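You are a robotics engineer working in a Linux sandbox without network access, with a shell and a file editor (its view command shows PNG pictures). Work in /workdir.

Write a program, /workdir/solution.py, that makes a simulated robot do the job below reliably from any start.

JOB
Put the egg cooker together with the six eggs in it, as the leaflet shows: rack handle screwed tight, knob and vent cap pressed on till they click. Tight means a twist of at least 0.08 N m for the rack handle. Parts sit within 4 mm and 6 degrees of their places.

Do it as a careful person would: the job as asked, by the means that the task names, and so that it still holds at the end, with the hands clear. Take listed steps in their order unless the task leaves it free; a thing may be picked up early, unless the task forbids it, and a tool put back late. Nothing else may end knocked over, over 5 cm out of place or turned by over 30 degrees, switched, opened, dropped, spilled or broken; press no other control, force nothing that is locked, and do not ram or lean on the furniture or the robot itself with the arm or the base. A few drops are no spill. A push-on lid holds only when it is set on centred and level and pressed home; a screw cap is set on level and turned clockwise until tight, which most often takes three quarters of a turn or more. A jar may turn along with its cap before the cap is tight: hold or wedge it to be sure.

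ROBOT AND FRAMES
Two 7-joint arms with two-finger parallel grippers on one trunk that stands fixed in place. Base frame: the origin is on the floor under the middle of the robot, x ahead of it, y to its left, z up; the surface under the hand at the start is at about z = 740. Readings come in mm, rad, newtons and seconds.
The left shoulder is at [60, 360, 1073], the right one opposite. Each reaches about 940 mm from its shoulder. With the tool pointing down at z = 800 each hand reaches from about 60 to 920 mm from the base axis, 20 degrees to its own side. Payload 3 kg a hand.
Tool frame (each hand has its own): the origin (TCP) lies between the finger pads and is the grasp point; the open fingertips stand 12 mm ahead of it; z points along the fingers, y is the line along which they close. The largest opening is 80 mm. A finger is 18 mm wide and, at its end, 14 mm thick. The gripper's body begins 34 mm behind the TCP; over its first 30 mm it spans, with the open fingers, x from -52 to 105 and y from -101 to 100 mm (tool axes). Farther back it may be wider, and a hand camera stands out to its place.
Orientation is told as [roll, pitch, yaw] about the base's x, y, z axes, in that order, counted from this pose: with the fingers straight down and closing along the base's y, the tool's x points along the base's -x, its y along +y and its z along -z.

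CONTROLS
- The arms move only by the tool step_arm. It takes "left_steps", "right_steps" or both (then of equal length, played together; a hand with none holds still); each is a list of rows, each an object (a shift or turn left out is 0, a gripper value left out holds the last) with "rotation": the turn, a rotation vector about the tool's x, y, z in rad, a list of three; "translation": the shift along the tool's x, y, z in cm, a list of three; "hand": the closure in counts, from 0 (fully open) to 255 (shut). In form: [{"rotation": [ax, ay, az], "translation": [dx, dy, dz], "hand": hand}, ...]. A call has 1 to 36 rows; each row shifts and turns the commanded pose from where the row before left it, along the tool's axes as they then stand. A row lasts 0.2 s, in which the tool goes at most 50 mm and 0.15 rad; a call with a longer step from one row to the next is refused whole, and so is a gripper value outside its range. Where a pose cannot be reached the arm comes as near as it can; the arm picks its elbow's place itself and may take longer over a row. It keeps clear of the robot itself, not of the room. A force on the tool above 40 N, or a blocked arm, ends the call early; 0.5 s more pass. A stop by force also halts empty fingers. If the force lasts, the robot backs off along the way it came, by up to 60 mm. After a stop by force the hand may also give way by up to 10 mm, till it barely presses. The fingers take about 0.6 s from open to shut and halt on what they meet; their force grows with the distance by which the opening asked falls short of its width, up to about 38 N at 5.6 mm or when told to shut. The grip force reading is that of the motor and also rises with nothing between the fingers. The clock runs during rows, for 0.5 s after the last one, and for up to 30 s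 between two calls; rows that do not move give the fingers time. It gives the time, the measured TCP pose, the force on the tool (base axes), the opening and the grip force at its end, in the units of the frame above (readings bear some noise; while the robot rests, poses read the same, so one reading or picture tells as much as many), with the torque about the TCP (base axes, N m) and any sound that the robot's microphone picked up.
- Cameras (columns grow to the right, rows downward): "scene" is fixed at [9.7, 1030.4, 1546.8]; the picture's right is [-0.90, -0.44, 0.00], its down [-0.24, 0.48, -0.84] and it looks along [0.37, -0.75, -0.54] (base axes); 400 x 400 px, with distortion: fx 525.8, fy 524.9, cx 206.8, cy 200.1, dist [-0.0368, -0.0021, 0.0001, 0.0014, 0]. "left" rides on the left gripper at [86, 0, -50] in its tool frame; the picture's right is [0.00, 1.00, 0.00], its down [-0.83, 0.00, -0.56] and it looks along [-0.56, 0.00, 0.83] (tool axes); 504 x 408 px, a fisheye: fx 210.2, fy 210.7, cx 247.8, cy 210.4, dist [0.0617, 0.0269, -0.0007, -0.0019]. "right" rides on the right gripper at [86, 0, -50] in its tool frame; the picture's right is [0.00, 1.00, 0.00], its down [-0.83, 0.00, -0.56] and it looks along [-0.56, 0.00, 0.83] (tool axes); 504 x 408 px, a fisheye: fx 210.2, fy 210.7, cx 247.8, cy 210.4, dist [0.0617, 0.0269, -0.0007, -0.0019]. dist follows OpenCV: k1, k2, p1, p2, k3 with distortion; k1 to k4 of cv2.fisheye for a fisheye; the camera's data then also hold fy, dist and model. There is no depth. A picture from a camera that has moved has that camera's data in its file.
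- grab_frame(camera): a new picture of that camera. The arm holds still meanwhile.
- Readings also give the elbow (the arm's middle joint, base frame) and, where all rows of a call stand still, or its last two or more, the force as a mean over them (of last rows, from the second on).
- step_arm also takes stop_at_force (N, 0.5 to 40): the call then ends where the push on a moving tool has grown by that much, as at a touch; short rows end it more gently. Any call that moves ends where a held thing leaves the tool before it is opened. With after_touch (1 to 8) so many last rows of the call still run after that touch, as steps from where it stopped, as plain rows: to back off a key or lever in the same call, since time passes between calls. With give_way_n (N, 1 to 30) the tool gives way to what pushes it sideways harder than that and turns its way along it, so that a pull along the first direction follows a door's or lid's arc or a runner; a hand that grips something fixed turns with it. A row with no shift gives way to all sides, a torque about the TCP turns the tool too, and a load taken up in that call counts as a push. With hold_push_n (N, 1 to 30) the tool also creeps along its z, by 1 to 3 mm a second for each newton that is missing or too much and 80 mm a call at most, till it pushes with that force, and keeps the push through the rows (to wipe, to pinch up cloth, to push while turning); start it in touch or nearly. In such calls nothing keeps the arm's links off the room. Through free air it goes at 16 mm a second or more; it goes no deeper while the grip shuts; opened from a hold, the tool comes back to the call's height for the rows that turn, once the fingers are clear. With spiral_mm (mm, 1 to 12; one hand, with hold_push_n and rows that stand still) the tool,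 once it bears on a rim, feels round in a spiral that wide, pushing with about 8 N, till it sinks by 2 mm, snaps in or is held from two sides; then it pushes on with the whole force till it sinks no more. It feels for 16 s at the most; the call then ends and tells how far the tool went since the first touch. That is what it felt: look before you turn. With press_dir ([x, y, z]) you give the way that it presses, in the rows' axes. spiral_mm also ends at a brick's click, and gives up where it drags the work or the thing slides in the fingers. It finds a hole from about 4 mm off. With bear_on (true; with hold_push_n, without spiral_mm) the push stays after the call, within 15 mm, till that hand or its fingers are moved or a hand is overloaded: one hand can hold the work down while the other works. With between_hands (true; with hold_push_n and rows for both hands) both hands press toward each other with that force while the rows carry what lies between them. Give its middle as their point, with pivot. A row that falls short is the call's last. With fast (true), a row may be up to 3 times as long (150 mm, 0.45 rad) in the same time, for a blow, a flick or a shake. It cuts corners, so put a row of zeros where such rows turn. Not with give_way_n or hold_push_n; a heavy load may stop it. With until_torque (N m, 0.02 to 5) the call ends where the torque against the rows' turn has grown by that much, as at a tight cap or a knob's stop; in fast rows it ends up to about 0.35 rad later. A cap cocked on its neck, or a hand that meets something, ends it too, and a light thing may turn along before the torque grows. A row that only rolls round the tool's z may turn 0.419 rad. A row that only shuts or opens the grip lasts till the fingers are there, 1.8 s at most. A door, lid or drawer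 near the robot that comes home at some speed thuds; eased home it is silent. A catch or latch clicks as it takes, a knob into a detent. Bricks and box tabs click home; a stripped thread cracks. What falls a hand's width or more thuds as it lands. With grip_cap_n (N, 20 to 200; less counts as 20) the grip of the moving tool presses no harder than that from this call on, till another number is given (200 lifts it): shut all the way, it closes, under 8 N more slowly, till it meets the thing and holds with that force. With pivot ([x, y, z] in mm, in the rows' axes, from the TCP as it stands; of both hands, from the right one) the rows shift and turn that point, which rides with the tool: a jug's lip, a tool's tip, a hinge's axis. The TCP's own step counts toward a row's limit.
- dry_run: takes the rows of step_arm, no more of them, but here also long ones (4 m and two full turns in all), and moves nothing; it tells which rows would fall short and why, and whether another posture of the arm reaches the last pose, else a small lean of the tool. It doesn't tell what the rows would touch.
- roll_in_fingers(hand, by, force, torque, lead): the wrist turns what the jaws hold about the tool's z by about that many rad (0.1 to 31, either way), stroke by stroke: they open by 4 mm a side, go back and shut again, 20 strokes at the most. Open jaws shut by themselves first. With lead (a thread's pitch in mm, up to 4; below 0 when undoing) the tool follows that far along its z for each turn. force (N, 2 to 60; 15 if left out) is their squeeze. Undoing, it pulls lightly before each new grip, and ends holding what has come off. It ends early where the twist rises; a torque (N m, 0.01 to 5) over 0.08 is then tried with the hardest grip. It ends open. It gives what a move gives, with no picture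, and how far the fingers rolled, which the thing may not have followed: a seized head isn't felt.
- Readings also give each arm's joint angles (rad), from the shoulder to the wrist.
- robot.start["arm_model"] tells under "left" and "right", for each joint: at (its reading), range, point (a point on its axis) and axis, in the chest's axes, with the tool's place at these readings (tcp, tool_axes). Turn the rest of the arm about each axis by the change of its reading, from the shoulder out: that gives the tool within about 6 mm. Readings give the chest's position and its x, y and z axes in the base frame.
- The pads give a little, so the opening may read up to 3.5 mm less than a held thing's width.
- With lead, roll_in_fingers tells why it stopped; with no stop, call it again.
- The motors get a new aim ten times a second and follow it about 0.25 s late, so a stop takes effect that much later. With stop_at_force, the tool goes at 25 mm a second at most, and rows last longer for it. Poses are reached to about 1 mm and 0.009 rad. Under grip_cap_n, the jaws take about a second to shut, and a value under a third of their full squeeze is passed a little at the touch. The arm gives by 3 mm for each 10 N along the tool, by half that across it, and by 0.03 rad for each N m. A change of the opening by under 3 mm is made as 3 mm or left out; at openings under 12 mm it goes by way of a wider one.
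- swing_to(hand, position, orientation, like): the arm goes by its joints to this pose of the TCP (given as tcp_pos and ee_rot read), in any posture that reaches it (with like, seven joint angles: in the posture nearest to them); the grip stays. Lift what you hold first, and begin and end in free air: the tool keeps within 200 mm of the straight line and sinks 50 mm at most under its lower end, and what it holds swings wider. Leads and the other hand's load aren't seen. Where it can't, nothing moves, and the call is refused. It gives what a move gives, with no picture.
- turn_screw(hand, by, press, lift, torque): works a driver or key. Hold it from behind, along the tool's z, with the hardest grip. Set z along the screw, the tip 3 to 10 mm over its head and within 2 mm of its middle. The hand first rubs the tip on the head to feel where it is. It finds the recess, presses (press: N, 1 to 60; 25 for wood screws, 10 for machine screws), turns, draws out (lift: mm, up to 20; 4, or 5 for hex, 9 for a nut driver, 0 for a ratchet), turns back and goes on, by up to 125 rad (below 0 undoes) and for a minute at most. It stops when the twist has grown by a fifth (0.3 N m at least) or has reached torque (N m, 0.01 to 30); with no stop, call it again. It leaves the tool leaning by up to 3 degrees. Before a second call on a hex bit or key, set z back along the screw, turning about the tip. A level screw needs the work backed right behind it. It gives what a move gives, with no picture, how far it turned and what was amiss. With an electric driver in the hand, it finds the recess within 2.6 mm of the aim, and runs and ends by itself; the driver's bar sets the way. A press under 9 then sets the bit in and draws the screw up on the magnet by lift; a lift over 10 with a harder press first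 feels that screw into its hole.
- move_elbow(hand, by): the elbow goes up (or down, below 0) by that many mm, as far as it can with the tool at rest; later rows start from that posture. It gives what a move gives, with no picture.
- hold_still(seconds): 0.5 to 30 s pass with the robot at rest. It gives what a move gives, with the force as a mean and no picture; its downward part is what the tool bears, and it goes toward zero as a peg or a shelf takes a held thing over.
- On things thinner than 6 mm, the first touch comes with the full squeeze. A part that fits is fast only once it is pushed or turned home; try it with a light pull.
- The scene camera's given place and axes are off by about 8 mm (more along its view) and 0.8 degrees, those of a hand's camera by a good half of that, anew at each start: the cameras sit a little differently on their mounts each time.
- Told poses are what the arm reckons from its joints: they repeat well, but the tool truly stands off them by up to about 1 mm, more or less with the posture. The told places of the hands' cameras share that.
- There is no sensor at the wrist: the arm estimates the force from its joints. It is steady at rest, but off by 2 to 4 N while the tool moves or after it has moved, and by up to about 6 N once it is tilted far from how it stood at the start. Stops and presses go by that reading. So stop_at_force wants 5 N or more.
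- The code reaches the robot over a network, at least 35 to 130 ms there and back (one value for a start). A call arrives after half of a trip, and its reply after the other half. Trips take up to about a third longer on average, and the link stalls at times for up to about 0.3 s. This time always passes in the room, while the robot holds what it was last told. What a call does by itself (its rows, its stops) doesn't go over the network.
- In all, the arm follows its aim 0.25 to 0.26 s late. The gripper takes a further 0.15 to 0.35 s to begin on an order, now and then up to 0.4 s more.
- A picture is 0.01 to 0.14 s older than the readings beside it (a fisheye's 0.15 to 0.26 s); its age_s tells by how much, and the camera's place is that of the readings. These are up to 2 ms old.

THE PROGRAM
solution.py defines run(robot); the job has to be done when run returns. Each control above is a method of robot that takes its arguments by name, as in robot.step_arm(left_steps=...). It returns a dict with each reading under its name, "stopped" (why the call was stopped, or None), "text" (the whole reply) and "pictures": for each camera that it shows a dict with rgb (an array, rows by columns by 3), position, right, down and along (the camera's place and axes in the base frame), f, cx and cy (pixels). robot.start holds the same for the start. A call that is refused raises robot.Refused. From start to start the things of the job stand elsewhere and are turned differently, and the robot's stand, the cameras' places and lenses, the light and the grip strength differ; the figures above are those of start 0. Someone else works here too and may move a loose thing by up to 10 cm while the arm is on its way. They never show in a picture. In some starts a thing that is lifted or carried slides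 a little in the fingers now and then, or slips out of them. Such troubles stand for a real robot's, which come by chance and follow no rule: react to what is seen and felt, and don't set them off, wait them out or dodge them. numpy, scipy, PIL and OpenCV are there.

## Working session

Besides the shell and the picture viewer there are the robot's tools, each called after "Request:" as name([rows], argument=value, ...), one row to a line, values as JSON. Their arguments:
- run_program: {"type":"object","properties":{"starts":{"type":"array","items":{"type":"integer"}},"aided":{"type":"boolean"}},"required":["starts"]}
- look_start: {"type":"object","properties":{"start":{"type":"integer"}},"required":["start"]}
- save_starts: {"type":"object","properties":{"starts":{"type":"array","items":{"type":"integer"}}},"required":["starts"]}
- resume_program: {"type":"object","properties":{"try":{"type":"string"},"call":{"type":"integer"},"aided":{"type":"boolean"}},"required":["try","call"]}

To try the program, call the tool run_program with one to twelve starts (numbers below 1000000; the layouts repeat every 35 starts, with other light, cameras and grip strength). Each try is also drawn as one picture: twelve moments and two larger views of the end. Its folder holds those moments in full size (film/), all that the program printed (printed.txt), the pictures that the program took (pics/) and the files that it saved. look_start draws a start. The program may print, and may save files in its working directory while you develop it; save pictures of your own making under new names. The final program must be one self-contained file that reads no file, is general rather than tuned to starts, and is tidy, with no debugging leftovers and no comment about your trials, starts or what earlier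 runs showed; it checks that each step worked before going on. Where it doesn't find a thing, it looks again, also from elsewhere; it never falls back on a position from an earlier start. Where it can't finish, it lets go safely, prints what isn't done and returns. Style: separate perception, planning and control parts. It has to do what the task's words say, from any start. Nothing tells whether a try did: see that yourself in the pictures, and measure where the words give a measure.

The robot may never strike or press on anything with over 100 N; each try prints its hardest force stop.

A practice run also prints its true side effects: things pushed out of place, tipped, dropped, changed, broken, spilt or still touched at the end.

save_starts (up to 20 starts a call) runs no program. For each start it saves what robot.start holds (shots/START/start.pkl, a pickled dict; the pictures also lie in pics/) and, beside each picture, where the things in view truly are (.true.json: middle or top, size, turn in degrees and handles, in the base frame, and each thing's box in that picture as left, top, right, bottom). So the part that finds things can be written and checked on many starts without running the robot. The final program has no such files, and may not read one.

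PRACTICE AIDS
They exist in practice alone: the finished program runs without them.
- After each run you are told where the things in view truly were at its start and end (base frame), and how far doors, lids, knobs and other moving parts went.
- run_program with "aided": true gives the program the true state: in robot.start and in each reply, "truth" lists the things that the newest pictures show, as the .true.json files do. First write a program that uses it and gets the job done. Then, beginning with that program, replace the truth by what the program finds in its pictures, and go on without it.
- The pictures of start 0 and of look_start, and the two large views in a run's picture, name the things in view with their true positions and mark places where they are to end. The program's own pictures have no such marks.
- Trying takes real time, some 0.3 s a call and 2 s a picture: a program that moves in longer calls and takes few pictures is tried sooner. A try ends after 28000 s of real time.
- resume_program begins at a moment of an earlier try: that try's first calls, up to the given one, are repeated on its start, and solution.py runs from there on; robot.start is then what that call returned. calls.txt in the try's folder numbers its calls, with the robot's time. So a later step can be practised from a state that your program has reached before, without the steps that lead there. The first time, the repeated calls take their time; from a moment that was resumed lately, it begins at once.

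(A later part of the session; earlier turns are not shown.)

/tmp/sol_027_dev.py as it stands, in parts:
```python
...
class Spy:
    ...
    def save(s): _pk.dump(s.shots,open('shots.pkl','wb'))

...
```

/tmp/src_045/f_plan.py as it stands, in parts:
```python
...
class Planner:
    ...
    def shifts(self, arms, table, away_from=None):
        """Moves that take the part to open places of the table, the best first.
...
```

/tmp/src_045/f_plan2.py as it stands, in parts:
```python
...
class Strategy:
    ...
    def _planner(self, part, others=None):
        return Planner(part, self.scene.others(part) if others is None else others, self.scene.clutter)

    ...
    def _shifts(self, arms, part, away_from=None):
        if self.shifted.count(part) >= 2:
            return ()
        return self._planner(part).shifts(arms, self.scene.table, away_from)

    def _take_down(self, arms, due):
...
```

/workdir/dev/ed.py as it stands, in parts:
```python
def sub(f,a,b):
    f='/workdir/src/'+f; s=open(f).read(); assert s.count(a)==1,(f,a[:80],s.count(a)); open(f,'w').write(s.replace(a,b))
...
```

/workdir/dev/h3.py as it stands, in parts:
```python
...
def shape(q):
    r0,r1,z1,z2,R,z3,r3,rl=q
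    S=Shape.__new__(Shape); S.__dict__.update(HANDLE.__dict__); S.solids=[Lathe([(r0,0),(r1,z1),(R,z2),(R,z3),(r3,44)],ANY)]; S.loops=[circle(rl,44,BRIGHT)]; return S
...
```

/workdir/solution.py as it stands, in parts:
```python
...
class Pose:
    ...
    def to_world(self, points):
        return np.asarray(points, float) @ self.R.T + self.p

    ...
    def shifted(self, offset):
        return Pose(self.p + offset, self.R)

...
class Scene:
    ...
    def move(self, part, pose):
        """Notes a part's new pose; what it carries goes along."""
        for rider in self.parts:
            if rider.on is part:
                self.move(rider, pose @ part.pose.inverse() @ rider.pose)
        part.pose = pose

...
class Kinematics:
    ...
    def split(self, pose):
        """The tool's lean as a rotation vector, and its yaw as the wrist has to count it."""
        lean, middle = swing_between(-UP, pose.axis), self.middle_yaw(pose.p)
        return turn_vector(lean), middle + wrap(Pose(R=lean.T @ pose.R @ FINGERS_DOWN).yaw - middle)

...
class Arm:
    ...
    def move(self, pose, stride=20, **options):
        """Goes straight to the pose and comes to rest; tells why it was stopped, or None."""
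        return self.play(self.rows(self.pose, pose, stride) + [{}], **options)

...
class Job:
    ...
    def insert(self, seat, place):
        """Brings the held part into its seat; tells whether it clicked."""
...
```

```bash
cd /workdir && python3 - <<'E'
exec(open('/workdir/dev/ed.py').read())
sub('f_plan2.py','''        if self.shifted.count(part) >= 2:
            return ()
        return self._planner(part).shifts(arms, self.scene.table, away_from)
''','''        """Moves of a part to open places, but for those that would leave it much as it lies."""
        if self.shifted.count(part) >= 2:
            return ()
        return (move for move in self._planner(part).shifts(arms, self.scene.table, away_from)
                if np.abs(move.place.part_pose.to_world(part.shape.skin) - part.skin).max() > 8)
''')
E
grep -n "def _shifts" -A8 src/f_plan2.py; grep -n "def skin" -B2 -A4 src/*.py; grep -n "class Stop" -A10 src/f_plan.py; python3 dev/final.py && cp solution.py /tmp/solution_045.py && rm -rf /tmp/src_045 && cp -r src /tmp/src_045; python3 -c "import solution"
```

```text
107:    def _shifts(self, arms, part, away_from=None):
108-        """Moves of a part to open places, but for those that would leave it much as it lies."""
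109-        if self.shifted.count(part) >= 2:
110-            return ()
111-        return (move for move in self._planner(part).shifts(arms, self.scene.table, away_from)
112-                if np.abs(move.place.part_pose.to_world(part.shape.skin) - part.skin).max() > 8)
113-
114-    def _take_down(self, arms, due):
115-        """A move of a loose part that lies on another one: into a seat if its turn has come, else to the table."""
src/b_geom.py-304-
src/b_geom.py-305-    @property
src/b_geom.py:306:    def skin(self):
src/b_geom.py-307-        return self.pose.to_world(self.shape.skin)
src/b_geom.py-308-
src/b_geom.py-309-    @property
src/b_geom.py-310-    def floor(self):
110:class Stop:
111-    """A pose of the hand at a part, and what speaks for it."""
112-
113-    def __init__(self, hand, part_pose, grip, clearance, bonus=0):
114-        self.hand, self.part_pose, self.clearance = hand, part_pose, clearance
115-        self.grip = grip  # none where the fingertips only bear on the part
116-        lean = math.acos(np.clip(-hand.axis[2], -1, 1))
117-        self.merit = 10 * (1 - math.exp(-clearance / 4)) - 3 * lean - 6 * abs(hand.R[2, 1]) + bonus
118-
119-    @property
120-    def grasp(self):
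unused shows_to 158 {'eye'}
once ['run']
never read set()
2629 lines 134595 bytes
```

Request:
run_program(starts=[233,234,235,236,237,238,239,240,241,242,243,267])

```text
start 233: the program ran to its end; ended at 913 s after 389 calls; force stops 0; side effects: none; picture: runs/045_start233/film.png
truly, at the start (base frame, mm): egg cooker base middle [504.0, 48.0, 768.0], turned -94.0 degrees; egg rack middle [457.0, 290.0, 765.0], turned -87.0 degrees; fresh egg middle [673.0, 64.0, 768.0], turned 156.0 degrees; fresh egg middle [505.0, -184.0, 772.0], turned -95.0 degrees; fresh egg middle [428.0, -240.0, 772.0], turned -95.0 degrees; fresh egg middle [500.0, -246.0, 772.0], turned -95.0 degrees; fresh egg middle [347.0, -296.0, 768.0], turned -118.0 degrees; fresh egg middle [495.0, -308.0, 772.0], turned -95.0 degrees; upper tier middle [620.0, 311.0, 799.0], turned -90.0 degrees; poaching cup middle [677.0, 157.0, 756.0], turned -96.0 degrees; poaching cup middle [766.0, 163.0, 756.0], turned 73.0 degrees; poaching cup middle [683.0, -68.0, 756.0], turned -105.0 degrees; poaching cup middle [781.0, -21.0, 756.0], turned -82.0 degrees; cooker lid middle [634.0, -223.0, 778.0], turned -88.0 degrees; water beaker middle [795.0, -97.0, 773.0], turned 75.0 degrees; rack handle middle [440.0, -103.0, 752.0], turned -167.0 degrees
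truly, at the end (base frame, mm): egg cooker base middle [504.0, 47.0, 768.0], turned -94.0 degrees; egg rack middle [536.0, 46.0, 805.0], turned -92.0 degrees; fresh egg middle [571.0, 44.0, 813.0], turned 153.0 degrees; fresh egg middle [498.0, -13.0, 813.0], turned -113.0 degrees; fresh egg middle [568.0, -16.0, 813.0], turned -135.0 degrees; fresh egg middle [501.0, 47.0, 813.0], turned 40.0 degrees; upper tier middle [537.0, 45.0, 847.0], turned -94.0 degrees; poaching cup middle [567.0, -8.0, 878.0], turned -93.0 degrees; poaching cup middle [574.0, 93.0, 878.0], turned 64.0 degrees; poaching cup middle [502.0, -4.0, 878.0], turned -50.0 degrees; poaching cup middle [509.0, 96.0, 878.0], turned -80.0 degrees; cooker lid middle [538.0, 45.0, 914.0], turned -93.0 degrees; water beaker middle [420.0, 13.0, 787.0], turned 71.0 degrees; steam vent cap middle [538.0, 45.0, 954.0], turned 177.0 degrees; timer knob middle [428.0, 90.0, 779.0], turned 148.0 degrees; mailer left front ear middle [431.0, -593.0, 741.0], turned to -0.0 degrees (shut 90.0, open 0.0)
truly, parts that move: mailer left front ear turns from 90 (shut) to 0 (open) degrees: -0 at the start, -0 to -0 on the way, -0 at the end

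start 234: the program ran to its end; ended at 908 s after 418 calls; force stops 0; side effects: none; picture: runs/045_start234/film.png
truly, at the start (base frame, mm): egg cooker base middle [555.0, 103.0, 768.0], turned -86.0 degrees; egg rack middle [477.0, 428.0, 765.0], turned -101.0 degrees; fresh egg middle [477.0, -134.0, 772.0], turned -83.0 degrees; fresh egg middle [548.0, -126.0, 772.0], turned -83.0 degrees; fresh egg middle [484.0, -196.0, 772.0], turned -83.0 degrees; fresh egg middle [556.0, -187.0, 772.0], turned -83.0 degrees; fresh egg middle [492.0, -257.0, 772.0], turned -83.0 degrees; fresh egg middle [563.0, -249.0, 772.0], turned -83.0 degrees; upper tier middle [710.0, 341.0, 799.0], turned 12.0 degrees; poaching cup middle [731.0, 181.0, 756.0], turned -91.0 degrees; poaching cup middle [730.0, 98.0, 756.0], turned -78.0 degrees; poaching cup middle [736.0, 12.0, 756.0], turned -84.0 degrees; poaching cup middle [825.0, 33.0, 756.0], turned 12.0 degrees; cooker lid middle [747.0, -181.0, 778.0], turned -72.0 degrees; water beaker middle [536.0, -47.0, 773.0], turned 101.0 degrees; rack handle middle [551.0, 275.0, 752.0], turned 83.0 degrees
truly, at the end (base frame, mm): egg cooker base middle [555.0, 103.0, 768.0], turned -86.0 degrees; egg rack middle [587.0, 104.0, 805.0], turned -85.0 degrees; fresh egg middle [547.0, 161.0, 813.0], turned -125.0 degrees; fresh egg middle [552.0, 101.0, 813.0], turned -42.0 degrees; fresh egg middle [622.0, 108.0, 813.0], turned -51.0 degrees; fresh egg middle [558.0, 42.0, 812.0], turned -115.0 degrees; fresh egg middle [627.0, 48.0, 812.0], turned -84.0 degrees; upper tier middle [587.0, 106.0, 847.0], turned 95.0 degrees; poaching cup middle [552.0, 153.0, 878.0], turned -70.0 degrees; poaching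 cup middle [624.0, 58.0, 878.0], turned -74.0 degrees; poaching cup middle [615.0, 160.0, 878.0], turned -38.0 degrees; poaching cup middle [558.0, 54.0, 878.0], turned 105.0 degrees; cooker lid middle [588.0, 107.0, 914.0], turned -85.0 degrees; water beaker middle [477.0, 56.0, 787.0], turned 145.0 degrees; steam vent cap middle [588.0, 107.0, 954.0], turned -159.0 degrees; timer knob middle [474.0, 135.0, 779.0], turned 20.0 degrees

start 235: the program ran to its end; ended at 811 s after 362 calls; force stops 0; side effects: none; picture: runs/045_start235/film.png
truly, at the start (base frame, mm): egg cooker base middle [381.0, -98.0, 768.0], turned -92.0 degrees; egg rack middle [362.0, 243.0, 765.0], turned -98.0 degrees; fresh egg middle [323.0, -339.0, 772.0], turned -85.0 degrees; fresh egg middle [277.0, -248.0, 768.0], turned -94.0 degrees; fresh egg middle [328.0, -400.0, 772.0], turned -85.0 degrees; fresh egg middle [399.0, -395.0, 772.0], turned -85.0 degrees; fresh egg middle [258.0, -457.0, 768.0], turned 104.0 degrees; fresh egg middle [404.0, -456.0, 772.0], turned -85.0 degrees; upper tier middle [538.0, 136.0, 799.0], turned -90.0 degrees; poaching cup middle [649.0, -47.0, 756.0], turned -154.0 degrees; poaching cup middle [546.0, -181.0, 756.0], turned 88.0 degrees; poaching cup middle [680.0, -347.0, 756.0], turned -180.0 degrees; poaching cup middle [674.0, -168.0, 756.0], turned -106.0 degrees; cooker lid middle [541.0, -398.0, 778.0], turned -94.0 degrees; water beaker middle [534.0, -101.0, 773.0], turned -34.0 degrees; rack handle middle [359.0, -246.0, 752.0], turned -162.0 degrees
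truly, at the end (base frame, mm): egg cooker base middle [380.0, -98.0, 768.0], turned -92.0 degrees; egg rack middle [412.0, -99.0, 805.0], turned -91.0 degrees; fresh egg middle [446.0, -159.0, 813.0], turned -136.0 degrees; fresh egg middle [377.0, -98.0, 813.0], turned 77.0 degrees; fresh egg middle [448.0, -39.0, 813.0], turned -17.0 degrees; fresh egg middle [378.0, -38.0, 812.0], turned -2.0 degrees; fresh egg middle [376.0, -158.0, 813.0], turned 73.0 degrees; fresh egg middle [447.0, -99.0, 813.0], turned -87.0 degrees; upper tier middle [413.0, -100.0, 847.0], turned -92.0 degrees; poaching cup middle [378.0, -148.0, 878.0], turned -155.0 degrees; poaching cup middle [382.0, -48.0, 878.0], turned 95.0 degrees; poaching cup middle [443.0, -151.0, 878.0], turned 180.0 degrees; poaching cup middle [447.0, -51.0, 878.0], turned -105.0 degrees; cooker lid middle [413.0, -99.0, 914.0], turned -93.0 degrees; water beaker middle [295.0, -135.0, 787.0], turned -36.0 degrees; rack handle middle [412.0, -99.0, 843.0], turned -119.0 degrees

start 236: the program ran to its end; ended at 832 s after 390 calls; force stops 0; side effects: none; picture: runs/045_start236/film.png
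truly, at the start (base frame, mm): egg cooker base middle [584.0, -100.0, 768.0], turned -94.0 degrees; egg rack middle [557.0, 140.0, 765.0], turned -87.0 degrees; fresh egg middle [518.0, -319.0, 772.0], turned -90.0 degrees; fresh egg middle [590.0, -319.0, 772.0], turned -90.0 degrees; fresh egg middle [518.0, -381.0, 772.0], turned -90.0 degrees; fresh egg middle [590.0, -381.0, 772.0], turned -90.0 degrees; fresh egg middle [518.0, -443.0, 772.0], turned -90.0 degrees; fresh egg middle [617.0, -526.0, 761.0], turned -175.0 degrees; upper tier middle [724.0, 141.0, 799.0], turned -93.0 degrees; poaching cup middle [798.0, -15.0, 756.0], turned -85.0 degrees; poaching cup middle [750.0, -126.0, 756.0], turned -93.0 degrees; poaching cup middle [787.0, -203.0, 756.0], turned -90.0 degrees; poaching cup middle [884.0, -186.0, 756.0], turned 41.0 degrees; cooker lid middle [806.0, -383.0, 778.0], turned -64.0 degrees; water beaker middle [552.0, -252.0, 773.0], turned -86.0 degrees; rack handle middle [499.0, -245.0, 752.0], turned 142.0 degrees
truly, at the end (base frame, mm): egg cooker base middle [584.0, -101.0, 768.0], turned -94.0 degrees; egg rack middle [617.0, -103.0, 805.0], turned -93.0 degrees; fresh egg middle [655.0, -44.0, 813.0], turned 4.0 degrees; fresh egg middle [649.0, -164.0, 813.0], turned 31.0 degrees; fresh egg middle [582.0, -101.0, 813.0], turned 61.0 degrees; fresh egg middle [579.0, -161.0, 813.0], turned -149.0 degrees; fresh egg middle [585.0, -41.0, 812.0], turned -92.0 degrees; upper tier middle [617.0, -104.0, 847.0], turned -94.0 degrees; poaching cup middle [587.0, -52.0, 878.0], turned 73.0 degrees; poaching cup middle [581.0, -153.0, 878.0], turned -54.0 degrees; poaching cup middle [653.0, -57.0, 878.0], turned -95.0 degrees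; poaching cup middle [647.0, -156.0, 878.0], turned 36.0 degrees; cooker lid middle [617.0, -104.0, 914.0], turned -94.0 degrees; water beaker middle [500.0, -135.0, 787.0], turned -98.0 degrees; steam vent cap middle [617.0, -104.0, 954.0], turned -39.0 degrees; timer knob middle [508.0, -57.0, 779.0], turned 100.0 degrees

start 237: the program ran to its end; ended at 982 s after 453 calls; force stops 0; side effects: none; picture: runs/045_start237/film.png
truly, at the start (base frame, mm): egg cooker base middle [547.0, -59.0, 768.0], turned -90.0 degrees; egg rack middle [496.0, 209.0, 765.0], turned -84.0 degrees; fresh egg middle [423.0, -216.0, 768.0], turned -92.0 degrees; fresh egg middle [540.0, -269.0, 772.0], turned -90.0 degrees; fresh egg middle [468.0, -331.0, 772.0], turned -90.0 degrees; fresh egg middle [540.0, -331.0, 772.0], turned -90.0 degrees; fresh egg middle [424.0, -463.0, 762.0], turned -15.0 degrees; fresh egg middle [540.0, -393.0, 772.0], turned -90.0 degrees; upper tier middle [711.0, 219.0, 799.0], turned -3.0 degrees; poaching cup middle [709.0, 47.0, 756.0], turned -71.0 degrees; poaching cup middle [703.0, -64.0, 756.0], turned -87.0 degrees; poaching cup middle [713.0, -153.0, 756.0], turned -88.0 degrees; poaching cup middle [799.0, -95.0, 756.0], turned 83.0 degrees; cooker lid middle [681.0, -320.0, 778.0], turned -84.0 degrees; water beaker middle [518.0, -201.0, 773.0], turned 17.0 degrees; rack handle middle [411.0, -48.0, 752.0], turned 64.0 degrees
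truly, at the end (base frame, mm): egg cooker base middle [547.0, -60.0, 768.0], turned -90.0 degrees; egg rack middle [580.0, -60.0, 805.0], turned -89.0 degrees; fresh egg middle [545.0, -1.0, 813.0], turned 120.0 degrees; fresh egg middle [545.0, -61.0, 813.0], turned 24.0 degrees; fresh egg middle [546.0, -121.0, 813.0], turned -159.0 degrees; fresh egg middle [616.0, -120.0, 813.0], turned -18.0 degrees; fresh egg middle [614.0, 0.0, 812.0], turned 32.0 degrees; fresh egg middle [615.0, -60.0, 813.0], turned -21.0 degrees; upper tier middle [581.0, -60.0, 847.0], turned -90.0 degrees; poaching cup middle [613.0, -110.0, 878.0], turned -1.0 degrees; poaching cup middle [550.0, -11.0, 878.0], turned -106.0 degrees; poaching cup middle [550.0, -110.0, 878.0], turned 13.0 degrees; poaching cup middle [614.0, -9.0, 878.0], turned 80.0 degrees; cooker lid middle [582.0, -60.0, 914.0], turned -90.0 degrees; water beaker middle [466.0, -100.0, 787.0], turned -21.0 degrees; steam vent cap middle [582.0, -60.0, 954.0], turned -77.0 degrees

start 238: the program ran to its end; ended at 936 s after 437 calls; force stops 0; side effects: none; picture: runs/045_start238/film.png
truly, at the start (base frame, mm): egg cooker base middle [572.0, 3.0, 768.0], turned -89.0 degrees; egg rack middle [577.0, 240.0, 765.0], turned -77.0 degrees; fresh egg middle [515.0, -229.0, 772.0], turned -94.0 degrees; fresh egg middle [726.0, -180.0, 768.0], turned 144.0 degrees; fresh egg middle [511.0, -291.0, 772.0], turned -94.0 degrees; fresh egg middle [583.0, -296.0, 772.0], turned -94.0 degrees; fresh egg middle [507.0, -353.0, 772.0], turned -94.0 degrees; fresh egg middle [639.0, -375.0, 768.0], turned -7.0 degrees; upper tier middle [793.0, 251.0, 799.0], turned -104.0 degrees;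 poaching cup middle [731.0, 87.0, 756.0], turned -92.0 degrees; poaching cup middle [755.0, -15.0, 756.0], turned -105.0 degrees; poaching cup middle [766.0, -103.0, 756.0], turned -90.0 degrees; poaching cup middle [855.0, -87.0, 756.0], turned 17.0 degrees; cooker lid middle [788.0, -320.0, 778.0], turned 175.0 degrees; water beaker middle [566.0, -148.0, 773.0], turned -122.0 degrees; rack handle middle [494.0, -145.0, 762.0], turned -69.0 degrees
truly, at the end (base frame, mm): egg cooker base middle [572.0, 3.0, 768.0], turned -89.0 degrees; egg rack middle [604.0, 4.0, 805.0], turned -87.0 degrees; fresh egg middle [572.0, -57.0, 813.0], turned -18.0 degrees; fresh egg middle [570.0, 3.0, 813.0], turned 118.0 degrees; fresh egg middle [642.0, -54.0, 813.0], turned -21.0 degrees; fresh egg middle [567.0, 62.0, 812.0], turned -27.0 degrees; fresh egg middle [639.0, 6.0, 813.0], turned -34.0 degrees; upper tier middle [604.0, 3.0, 847.0], turned -89.0 degrees; poaching cup middle [637.0, 54.0, 878.0], turned 73.0 degrees; poaching cup middle [573.0, -48.0, 878.0], turned -89.0 degrees; poaching cup middle [571.0, 52.0, 878.0], turned -108.0 degrees; poaching cup middle [637.0, -46.0, 878.0], turned -43.0 degrees; cooker lid middle [605.0, 2.0, 914.0], turned -89.0 degrees; water beaker middle [492.0, -39.0, 787.0], turned -80.0 degrees; steam vent cap middle [605.0, 2.0, 954.0], turned -118.0 degrees; timer knob middle [493.0, 39.0, 779.0], turned -157.0 degrees

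start 239: the program ran to its end; ended at 778 s after 360 calls; force stops 0; side effects: none; picture: runs/045_start239/film.png
truly, at the start (base frame, mm): egg cooker base middle [547.0, -110.0, 768.0], turned -90.0 degrees; egg rack middle [479.0, 201.0, 765.0], turned 90.0 degrees; fresh egg middle [469.0, -342.0, 772.0], turned -91.0 degrees; fresh egg middle [541.0, -344.0, 772.0], turned -91.0 degrees; fresh egg middle [468.0, -404.0, 772.0], turned -91.0 degrees; fresh egg middle [540.0, -405.0, 772.0], turned -91.0 degrees; fresh egg middle [417.0, -473.0, 768.0], turned -175.0 degrees; fresh egg middle [539.0, -467.0, 772.0], turned -91.0 degrees; upper tier middle [757.0, 177.0, 799.0], turned -85.0 degrees; poaching cup middle [784.0, -11.0, 756.0], turned 114.0 degrees; poaching cup middle [718.0, -121.0, 756.0], turned -89.0 degrees; poaching cup middle [583.0, 47.0, 756.0], turned -5.0 degrees; poaching cup middle [793.0, -149.0, 756.0], turned -87.0 degrees; cooker lid middle [687.0, -372.0, 778.0], turned -88.0 degrees; water beaker middle [535.0, -268.0, 773.0], turned -69.0 degrees; rack handle middle [471.0, -248.0, 762.0], turned -87.0 degrees
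truly, at the end (base frame, mm): egg cooker base middle [547.0, -110.0, 768.0], turned -90.0 degrees; egg rack middle [580.0, -110.0, 805.0], turned 90.0 degrees; fresh egg middle [545.0, -50.0, 813.0], turned -25.0 degrees; fresh egg middle [615.0, -170.0, 812.0], turned 30.0 degrees; fresh egg middle [545.0, -110.0, 813.0], turned 162.0 degrees; fresh egg middle [545.0, -170.0, 813.0], turned -145.0 degrees; upper tier middle [581.0, -109.0, 847.0], turned -90.0 degrees; poaching cup middle [614.0, -59.0, 878.0], turned 113.0 degrees; poaching cup middle [548.0, -160.0, 878.0], turned -41.0 degrees; poaching cup middle [548.0, -59.0, 878.0], turned -127.0 degrees; poaching cup middle [613.0, -160.0, 878.0], turned -87.0 degrees; cooker lid middle [582.0, -109.0, 914.0], turned -90.0 degrees; water beaker middle [466.0, -150.0, 787.0], turned -78.0 degrees; steam vent cap middle [582.0, -109.0, 954.0], turned 165.0 degrees; timer knob middle [469.0, -72.0, 779.0], turned 56.0 degrees; dye box middle [492.0, -555.0, 748.0], turned -2.0 degrees

start 240: the program ran to its end; ended at 913 s after 383 calls; force stops 0; side effects: none; picture: runs/045_start240/film.png
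truly, at the start (base frame, mm): egg cooker base middle [505.0, -45.0, 768.0], turned -86.0 degrees; egg rack middle [440.0, 198.0, 765.0], turned -82.0 degrees; fresh egg middle [426.0, -299.0, 772.0], turned -86.0 degrees; fresh egg middle [504.0, -220.0, 768.0], turned 111.0 degrees; fresh egg middle [430.0, -361.0, 772.0], turned -86.0 degrees; fresh egg middle [502.0, -356.0, 772.0], turned -86.0 degrees; fresh egg middle [434.0, -423.0, 772.0], turned -86.0 degrees; fresh egg middle [506.0, -418.0, 772.0], turned -86.0 degrees; upper tier middle [623.0, 194.0, 799.0], turned -89.0 degrees; poaching cup middle [696.0, 35.0, 756.0], turned -89.0 degrees; poaching cup middle [667.0, -60.0, 756.0], turned -90.0 degrees; poaching cup middle [765.0, -227.0, 756.0], turned 111.0 degrees; poaching cup middle [764.0, -62.0, 756.0], turned -41.0 degrees; cooker lid middle [637.0, -322.0, 778.0], turned -88.0 degrees; water beaker middle [714.0, -152.0, 773.0], turned -79.0 degrees; rack handle middle [402.0, -212.0, 762.0], turned -94.0 degrees
truly, at the end (base frame, mm): egg cooker base middle [505.0, -45.0, 768.0], turned -86.0 degrees; egg rack middle [537.0, -43.0, 805.0], turned -85.0 degrees; fresh egg middle [502.0, -46.0, 813.0], turned 23.0 degrees; fresh egg middle [572.0, -40.0, 813.0], turned -135.0 degrees; fresh egg middle [497.0, 14.0, 813.0], turned -7.0 degrees; fresh egg middle [507.0, -106.0, 813.0], turned -149.0 degrees; fresh egg middle [577.0, -100.0, 813.0], turned 32.0 degrees; upper tier middle [537.0, -44.0, 847.0], turned -87.0 degrees; poaching cup middle [573.0, -94.0, 878.0], turned -72.0 degrees; poaching cup middle [503.0, 3.0, 878.0], turned -122.0 degrees; poaching cup middle [567.0, 7.0, 878.0], turned 110.0 degrees; poaching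 cup middle [508.0, -97.0, 878.0], turned 16.0 degrees; cooker lid middle [538.0, -45.0, 914.0], turned -87.0 degrees; water beaker middle [425.0, -91.0, 787.0], turned -77.0 degrees; steam vent cap middle [538.0, -45.0, 954.0], turned -7.0 degrees; timer knob middle [424.0, -12.0, 779.0], turned -125.0 degrees

start 241: the program ran to its end; ended at 794 s after 363 calls; force stops 0; side effects: none; picture: runs/045_start241/film.png
truly, at the start (base frame, mm): egg cooker base middle [597.0, -10.0, 768.0], turned -90.0 degrees; egg rack middle [551.0, 244.0, 765.0], turned -96.0 degrees; fresh egg middle [498.0, -240.0, 772.0], turned -85.0 degrees; fresh egg middle [570.0, -234.0, 772.0], turned -85.0 degrees; fresh egg middle [504.0, -302.0, 772.0], turned -85.0 degrees; fresh egg middle [576.0, -295.0, 772.0], turned -85.0 degrees; fresh egg middle [509.0, -364.0, 772.0], turned -85.0 degrees; fresh egg middle [581.0, -357.0, 772.0], turned -85.0 degrees; upper tier middle [746.0, 241.0, 799.0], turned -92.0 degrees; poaching cup middle [761.0, 64.0, 756.0], turned -97.0 degrees; poaching cup middle [863.0, 79.0, 756.0], turned 117.0 degrees; poaching cup middle [777.0, -112.0, 756.0], turned -97.0 degrees; poaching cup middle [857.0, -14.0, 756.0], turned 29.0 degrees; cooker lid middle [737.0, -272.0, 778.0], turned -88.0 degrees; water beaker middle [603.0, -157.0, 773.0], turned -89.0 degrees; rack handle middle [545.0, -150.0, 752.0], turned 69.0 degrees
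truly, at the end (base frame, mm): egg cooker base middle [597.0, -10.0, 768.0], turned -90.0 degrees; egg rack middle [630.0, -10.0, 805.0], turned -88.0 degrees; fresh egg middle [593.0, 49.0, 813.0], turned -49.0 degrees; fresh egg middle [597.0, -71.0, 813.0], turned 10.0 degrees; fresh egg middle [667.0, -69.0, 813.0], turned -139.0 degrees; fresh egg middle [665.0, -10.0, 813.0], turned -20.0 degrees; fresh egg middle [595.0, -11.0, 812.0], turned -118.0 degrees; upper tier middle [630.0, -10.0, 847.0], turned -90.0 degrees; poaching cup middle [598.0, -62.0, 878.0], turned -100.0 degrees; poaching cup middle [598.0, 39.0, 878.0], turned -51.0 degrees; poaching cup middle [664.0, 41.0, 878.0], turned -105.0 degrees; poaching cup middle [665.0, -60.0, 878.0], turned 33.0 degrees; cooker lid middle [631.0, -10.0, 914.0], turned -90.0 degrees; water beaker middle [516.0, -49.0, 787.0], turned -129.0 degrees; steam vent cap middle [631.0, -10.0, 954.0], turned -89.0 degrees; timer knob middle [519.0, 28.0, 779.0], turned -2.0 degrees

start 242: the program ran to its end; ended at 762 s after 352 calls; force stops 0; side effects: none; picture: runs/045_start242/film.png
truly, at the start (base frame, mm): egg cooker base middle [447.0, -10.0, 768.0], turned -90.0 degrees; egg rack middle [393.0, 288.0, 765.0], turned -172.0 degrees; fresh egg middle [371.0, -224.0, 772.0], turned -91.0 degrees; fresh egg middle [443.0, -224.0, 772.0], turned -91.0 degrees; fresh egg middle [371.0, -286.0, 772.0], turned -91.0 degrees; fresh egg middle [443.0, -286.0, 772.0], turned -91.0 degrees; fresh egg middle [319.0, -345.0, 768.0], turned -118.0 degrees; fresh egg middle [442.0, -348.0, 772.0], turned -91.0 degrees; upper tier middle [611.0, 250.0, 799.0], turned 104.0 degrees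; poaching cup middle [607.0, 68.0, 756.0], turned -94.0 degrees; poaching cup middle [617.0, -10.0, 756.0], turned -90.0 degrees; poaching cup middle [610.0, -85.0, 756.0], turned -97.0 degrees; poaching cup middle [700.0, -29.0, 756.0], turned -13.0 degrees; cooker lid middle [684.0, -285.0, 778.0], turned 42.0 degrees; water beaker middle [437.0, 148.0, 773.0], turned -87.0 degrees; rack handle middle [343.0, -152.0, 752.0], turned -3.0 degrees
truly, at the end (base frame, mm): egg cooker base middle [447.0, -10.0, 768.0], turned -90.0 degrees; egg rack middle [480.0, -10.0, 805.0], turned -89.0 degrees; fresh egg middle [445.0, -10.0, 813.0], turned -173.0 degrees; fresh egg middle [446.0, -70.0, 813.0], turned -101.0 degrees; fresh egg middle [515.0, -9.0, 813.0], turned -139.0 degrees; fresh egg middle [516.0, -69.0, 813.0], turned -26.0 degrees; upper tier middle [480.0, -11.0, 847.0], turned 90.0 degrees; poaching cup middle [511.0, 39.0, 878.0], turned 62.0 degrees; poaching cup middle [446.0, 39.0, 878.0], turned -138.0 degrees; poaching cup middle [447.0, -61.0, 878.0], turned -22.0 degrees; poaching cup middle [513.0, -62.0, 878.0], turned -10.0 degrees; cooker lid middle [481.0, -11.0, 914.0], turned 90.0 degrees; water beaker middle [366.0, -50.0, 787.0], turned -118.0 degrees; steam vent cap middle [481.0, -11.0, 954.0], turned 164.0 degrees; timer knob middle [369.0, 28.0, 779.0], turned -104.0 degrees; dye box middle [392.0, -455.0, 748.0], turned -2.0 degrees

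start 243: the program ran to its end; ended at 892 s after 388 calls; force stops 0; side effects: none; picture: runs/045_start243/film.png
truly, at the start (base frame, mm): egg cooker base middle [454.0, -54.0, 768.0], turned -90.0 degrees; egg rack middle [395.0, 161.0, 765.0], turned 94.0 degrees; fresh egg middle [408.0, -211.0, 768.0], turned 163.0 degrees; fresh egg middle [478.0, -288.0, 772.0], turned -90.0 degrees; fresh egg middle [406.0, -350.0, 772.0], turned -90.0 degrees; fresh egg middle [318.0, -423.0, 768.0], turned 88.0 degrees; fresh egg middle [406.0, -412.0, 772.0], turned -90.0 degrees; fresh egg middle [478.0, -412.0, 772.0], turned -90.0 degrees; upper tier middle [594.0, 185.0, 799.0], turned -89.0 degrees; poaching cup middle [640.0, 23.0, 756.0], turned -95.0 degrees; poaching cup middle [722.0, 193.0, 756.0], turned -15.0 degrees; poaching cup middle [621.0, -150.0, 756.0], turned -88.0 degrees; poaching cup middle [750.0, -72.0, 756.0], turned -73.0 degrees; cooker lid middle [638.0, -317.0, 778.0], turned -69.0 degrees; water beaker middle [475.0, -203.0, 773.0], turned -77.0 degrees; rack handle middle [335.0, -304.0, 752.0], turned -23.0 degrees
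truly, at the end (base frame, mm): egg cooker base middle [454.0, -54.0, 768.0], turned -90.0 degrees; egg rack middle [486.0, -56.0, 805.0], turned 91.0 degrees; fresh egg middle [521.0, -55.0, 813.0], turned -155.0 degrees; fresh egg middle [522.0, -115.0, 813.0], turned -25.0 degrees; fresh egg middle [451.0, -56.0, 813.0], turned -101.0 degrees; fresh egg middle [452.0, -116.0, 813.0], turned -152.0 degrees; upper tier middle [487.0, -55.0, 847.0], turned -90.0 degrees; poaching cup middle [520.0, -5.0, 878.0], turned -99.0 degrees; poaching cup middle [519.0, -105.0, 878.0], turned -19.0 degrees; poaching cup middle [454.0, -5.0, 878.0], turned -80.0 degrees; poaching cup middle [454.0, -105.0, 878.0], turned -73.0 degrees; cooker lid middle [486.0, -54.0, 914.0], turned -90.0 degrees; water beaker middle [373.0, -95.0, 787.0], turned -58.0 degrees; steam vent cap middle [486.0, -54.0, 954.0], turned -39.0 degrees; timer knob middle [375.0, -16.0, 779.0], turned 153.0 degrees; dye box middle [392.0, -505.0, 748.0], turned -2.0 degrees

start 267: the program ran to its end; ended at 907 s after 413 calls; force stops 0; side effects: none; picture: runs/045_start267/film.png
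truly, at the start (base frame, mm): egg cooker base middle [611.0, -54.0, 768.0], turned -90.0 degrees; egg rack middle [525.0, 217.0, 765.0], turned -89.0 degrees; fresh egg middle [535.0, -276.0, 772.0], turned -102.0 degrees; fresh egg middle [606.0, -291.0, 772.0], turned -102.0 degrees; fresh egg middle [522.0, -337.0, 772.0], turned -102.0 degrees; fresh egg middle [593.0, -352.0, 772.0], turned -102.0 degrees; fresh egg middle [509.0, -397.0, 772.0], turned -102.0 degrees; fresh egg middle [580.0, -412.0, 772.0], turned -102.0 degrees; upper tier middle [738.0, 214.0, 799.0], turned 89.0 degrees; poaching cup middle [790.0, 42.0, 756.0], turned -94.0 degrees; poaching cup middle [767.0, -60.0, 756.0], turned -90.0 degrees; poaching cup middle [814.0, -146.0, 756.0], turned 100.0 degrees; poaching cup middle [883.0, -275.0, 756.0], turned 104.0 degrees; cooker lid middle [737.0, -322.0, 778.0], turned -88.0 degrees; water beaker middle [844.0, -39.0, 773.0], turned -166.0 degrees; rack handle middle [568.0, -196.0, 752.0], turned 159.0 degrees
truly, at the end (base frame, mm): egg cooker base middle [611.0, -53.0, 768.0], turned -90.0 degrees; egg rack middle [643.0, -55.0, 805.0], turned -89.0 degrees; fresh egg middle [609.0, -115.0, 813.0], turned -19.0 degrees; fresh egg middle [677.0, 6.0, 813.0], turned -32.0 degrees; fresh egg middle [608.0, -55.0, 813.0], turned 75.0 degrees; fresh egg middle [607.0, 5.0, 813.0], turned -27.0 degrees; fresh egg middle [679.0, -114.0, 813.0], turned -17.0 degrees; upper tier middle [644.0, -53.0, 847.0], turned 90.0 degrees; poaching cup middle [613.0, -3.0, 878.0], turned -160.0 degrees; poaching cup middle [678.0, -104.0, 878.0], turned 27.0 degrees; poaching cup middle [678.0, -3.0, 878.0], turned 102.0 degrees; poaching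 cup middle [613.0, -103.0, 878.0], turned -56.0 degrees; cooker lid middle [646.0, -53.0, 914.0], turned -90.0 degrees; water beaker middle [529.0, -95.0, 787.0], turned -100.0 degrees; steam vent cap middle [646.0, -53.0, 954.0], turned -111.0 degrees; timer knob middle [533.0, -16.0, 779.0], turned -8.0 degrees
```

```bash
cd /workdir; for d in runs/045_start*; do echo "$d: $(cat $d/printed.txt | tr '\n' '|' | cut -c1-200) $(cmp $d/solution.py solution.py && echo same)"; done
cat > /tmp/chk45.py <<'E'
import numpy as np, sys
sys.path.insert(0,'/workdir')
import solution as S
R={
233:dict(b=(504,47,-94),rack=[(536,46)],egg=[(571,44),(498,-13),(568,-16),(501,47)],tier=[(537,45)],cup=[(567,-8),(574,93),(502,-4),(509,96)],lid=[(538,45)],beaker=[(420,13)],cap=[(538,45)],knob=[(428,90)]),
234:dict(b=(555,103,-86),rack=[(587,104)],egg=[(547,161),(552,101),(622,108),(558,42),(627,48)],tier=[(587,106)],cup=[(552,153),(624,58),(615,160),(558,54)],lid=[(588,107)],beaker=[(477,56)],cap=[(588,107)],knob=[(474,135)]),
235:dict(b=(380,-98,-92),rack=[(412,-99)],egg=[(446,-159),(377,-98),(448,-39),(378,-38),(376,-158),(447,-99)],tier=[(413,-100)],cup=[(378,-148),(382,-48),(443,-151),(447,-51)],lid=[(413,-99)],beaker=[(295,-135)]),
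236:dict(b=(584,-101,-94),rack=[(617,-103)],egg=[(655,-44),(649,-164),(582,-101),(579,-161),(585,-41)],tier=[(617,-104)],cup=[(587,-52),(581,-153),(653,-57),(647,-156)],lid=[(617,-104)],beaker=[(500,-135)],cap=[(617,-104)],knob=[(508,-57)]),
237:dict(b=(547,-60,-90),rack=[(580,-60)],egg=[(545,-1),(545,-61),(546,-121),(616,-120),(614,0),(615,-60)],tier=[(581,-60)],cup=[(613,-110),(550,-11),(550,-110),(614,-9)],lid=[(582,-60)],beaker=[(466,-100)],cap=[(582,-60)]),
238:dict(b=(572,3,-89),rack=[(604,4)],egg=[(572,-57),(570,3),(642,-54),(567,62),(639,6)],tier=[(604,3)],cup=[(637,54),(573,-48),(571,52),(637,-46)],lid=[(605,2)],beaker=[(492,-39)],cap=[(605,2)],knob=[(493,39)]),
239:dict(b=(547,-110,-90),rack=[(580,-110)],egg=[(545,-50),(615,-170),(545,-110),(545,-170)],tier=[(581,-109)],cup=[(614,-59),(548,-160),(548,-59),(613,-160)],lid=[(582,-109)],beaker=[(466,-150)],cap=[(582,-109)],knob=[(469,-72)]),
240:dict(b=(505,-45,-86),rack=[(537,-43)],egg=[(502,-46),(572,-40),(497,14),(507,-106),(577,-100)],tier=[(537,-44)],cup=[(573,-94),(503,3),(567,7),(508,-97)],lid=[(538,-45)],beaker=[(425,-91)],cap=[(538,-45)],knob=[(424,-12)]),
241:dict(b=(597,-10,-90),rack=[(630,-10)],egg=[(593,49),(597,-71),(667,-69),(665,-10),(595,-11)],tier=[(630,-10)],cup=[(598,-62),(598,39),(664,41),(665,-60)],lid=[(631,-10)],beaker=[(516,-49)],cap=[(631,-10)],knob=[(519,28)]),
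242:dict(b=(447,-10,-90),rack=[(480,-10)],egg=[(445,-10),(446,-70),(515,-9),(516,-69)],tier=[(480,-11)],cup=[(511,39),(446,39),(447,-61),(513,-62)],lid=[(481,-11)],beaker=[(366,-50)],cap=[(481,-11)],knob=[(369,28)]),
243:dict(b=(454,-54,-90),rack=[(486,-56)],egg=[(521,-55),(522,-115),(451,-56),(452,-116)],tier=[(487,-55)],cup=[(520,-5),(519,-105),(454,-5),(454,-105)],lid=[(486,-54)],beaker=[(373,-95)],cap=[(486,-54)],knob=[(375,-16)]),
267:dict(b=(611,-53,-90),rack=[(643,-55)],egg=[(609,-115),(677,6),(608,-55),(607,5),(679,-114)],tier=[(644,-53)],cup=[(613,-3),(678,-104),(678,-3),(613,-103)],lid=[(646,-53)],beaker=[(529,-95)],cap=[(646,-53)],knob=[(533,-16)]),
}
print(S.SHAFT,S.WELL,S.EGG_HOLES,S.CUP_HOLES)
for s,r in R.items():
    a=np.radians(r['b'][2]+90); M=np.array([[np.cos(a),-np.sin(a)],[np.sin(a),np.cos(a)]])
    c=np.array(r['b'][:2])+M@(32.5,0)
    G=dict(rack=[(0,0)],tier=[(0,0)],lid=[(0,0)],cap=[(0,0)],egg=[(x,y) for x in(-35,35) for y in(-60,0,60)],cup=[(x,y) for x in(-32.5,32.5) for y in(-50,50)],beaker=[(-113.5,-40)],knob=[(-110.5,38)])
    print(s,{k:round(max(min(np.linalg.norm(np.array(p)-c-M@g) for g in G[k]) for p in r[k]),1).item() for k in G if k in r})
E
python3 /tmp/chk45.py
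python3 - <<'E'
import glob
from PIL import Image, ImageDraw
ims=[]
for d in sorted(glob.glob('/workdir/runs/045_start*')):
    fs=sorted(glob.glob(d+'/pics/*.png'))
    im=Image.open(fs[-1]).convert('RGB'); ImageDraw.Draw(im).text((5,5),d[-3:]+' '+fs[-1].split('/')[-1],fill=(255,255,0)); ims.append(im)
W=Image.new('RGB',(504*4,408*3))
for i,im in enumerate(ims): W.paste(im,(504*(i%4),408*(i//4)))
W.save('/tmp/last45.png')
E
```

```text
runs/045_start233:  same
runs/045_start234:  same
runs/045_start235:  same
runs/045_start236:  same
runs/045_start237:  same
runs/045_start238:  same
runs/045_start239:  same
runs/045_start240:  same
runs/045_start241:  same
runs/045_start242:  same
runs/045_start243:  same
runs/045_start267:  same
(-111.0, 38.0) (-114.0, -40.0) [(35, 0), (-35, 0), (35, -60), (-35, -60), (35, 60), (-35, 60)] [(32.7, -50), (32.7, 50), (-32.7, -50), (-32.7, 50)]
233 {'rack': 1.3, 'tier': 0.6, 'lid': 1.6, 'cap': 1.6, 'egg': 1.8, 'cup': 1.9, 'beaker': 0.5, 'knob': 0.9}
234 {'rack': 1.3, 'tier': 0.8, 'lid': 1.8, 'cap': 1.8, 'egg': 2.1, 'cup': 2.9, 'beaker': 1.4, 'knob': 0.7}
235 {'rack': 0.5, 'tier': 1.0, 'lid': 0.5, 'egg': 2.1, 'cup': 0.8, 'beaker': 2.7}
236 {'rack': 0.6, 'tier': 0.9, 'lid': 0.9, 'cap': 0.9, 'egg': 2.4, 'cup': 2.2, 'beaker': 0.5, 'knob': 1.1}
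237 {'rack': 0.5, 'tier': 1.5, 'lid': 2.5, 'cap': 2.5, 'egg': 1.8, 'cup': 3.2, 'beaker': 0.0}
238 {'rack': 0.7, 'tier': 0.8, 'lid': 1.6, 'cap': 1.6, 'egg': 2.3, 'cup': 1.0, 'beaker': 0.7, 'knob': 0.7}
239 {'rack': 0.5, 'tier': 1.8, 'lid': 2.7, 'cap': 2.7, 'egg': 0.5, 'cup': 2.2, 'beaker': 0.0, 'knob': 0.0}
240 {'rack': 0.5, 'tier': 1.3, 'lid': 2.3, 'cap': 2.3, 'egg': 1.5, 'cup': 3.7, 'beaker': 2.0, 'knob': 0.8}
241 {'rack': 0.5, 'tier': 0.5, 'lid': 1.5, 'cap': 1.5, 'egg': 2.7, 'cup': 3.0, 'beaker': 1.0, 'knob': 0.0}
242 {'rack': 0.5, 'tier': 1.1, 'lid': 1.8, 'cap': 1.8, 'egg': 1.8, 'cup': 2.2, 'beaker': 0.0, 'knob': 0.0}
243 {'rack': 2.1, 'tier': 1.1, 'lid': 0.5, 'cap': 0.5, 'egg': 2.1, 'cup': 1.4, 'beaker': 1.0, 'knob': 1.0}
267 {'rack': 2.1, 'tier': 0.5, 'lid': 2.5, 'cap': 2.5, 'egg': 2.5, 'cup': 2.2, 'beaker': 2.2, 'knob': 1.0}
```

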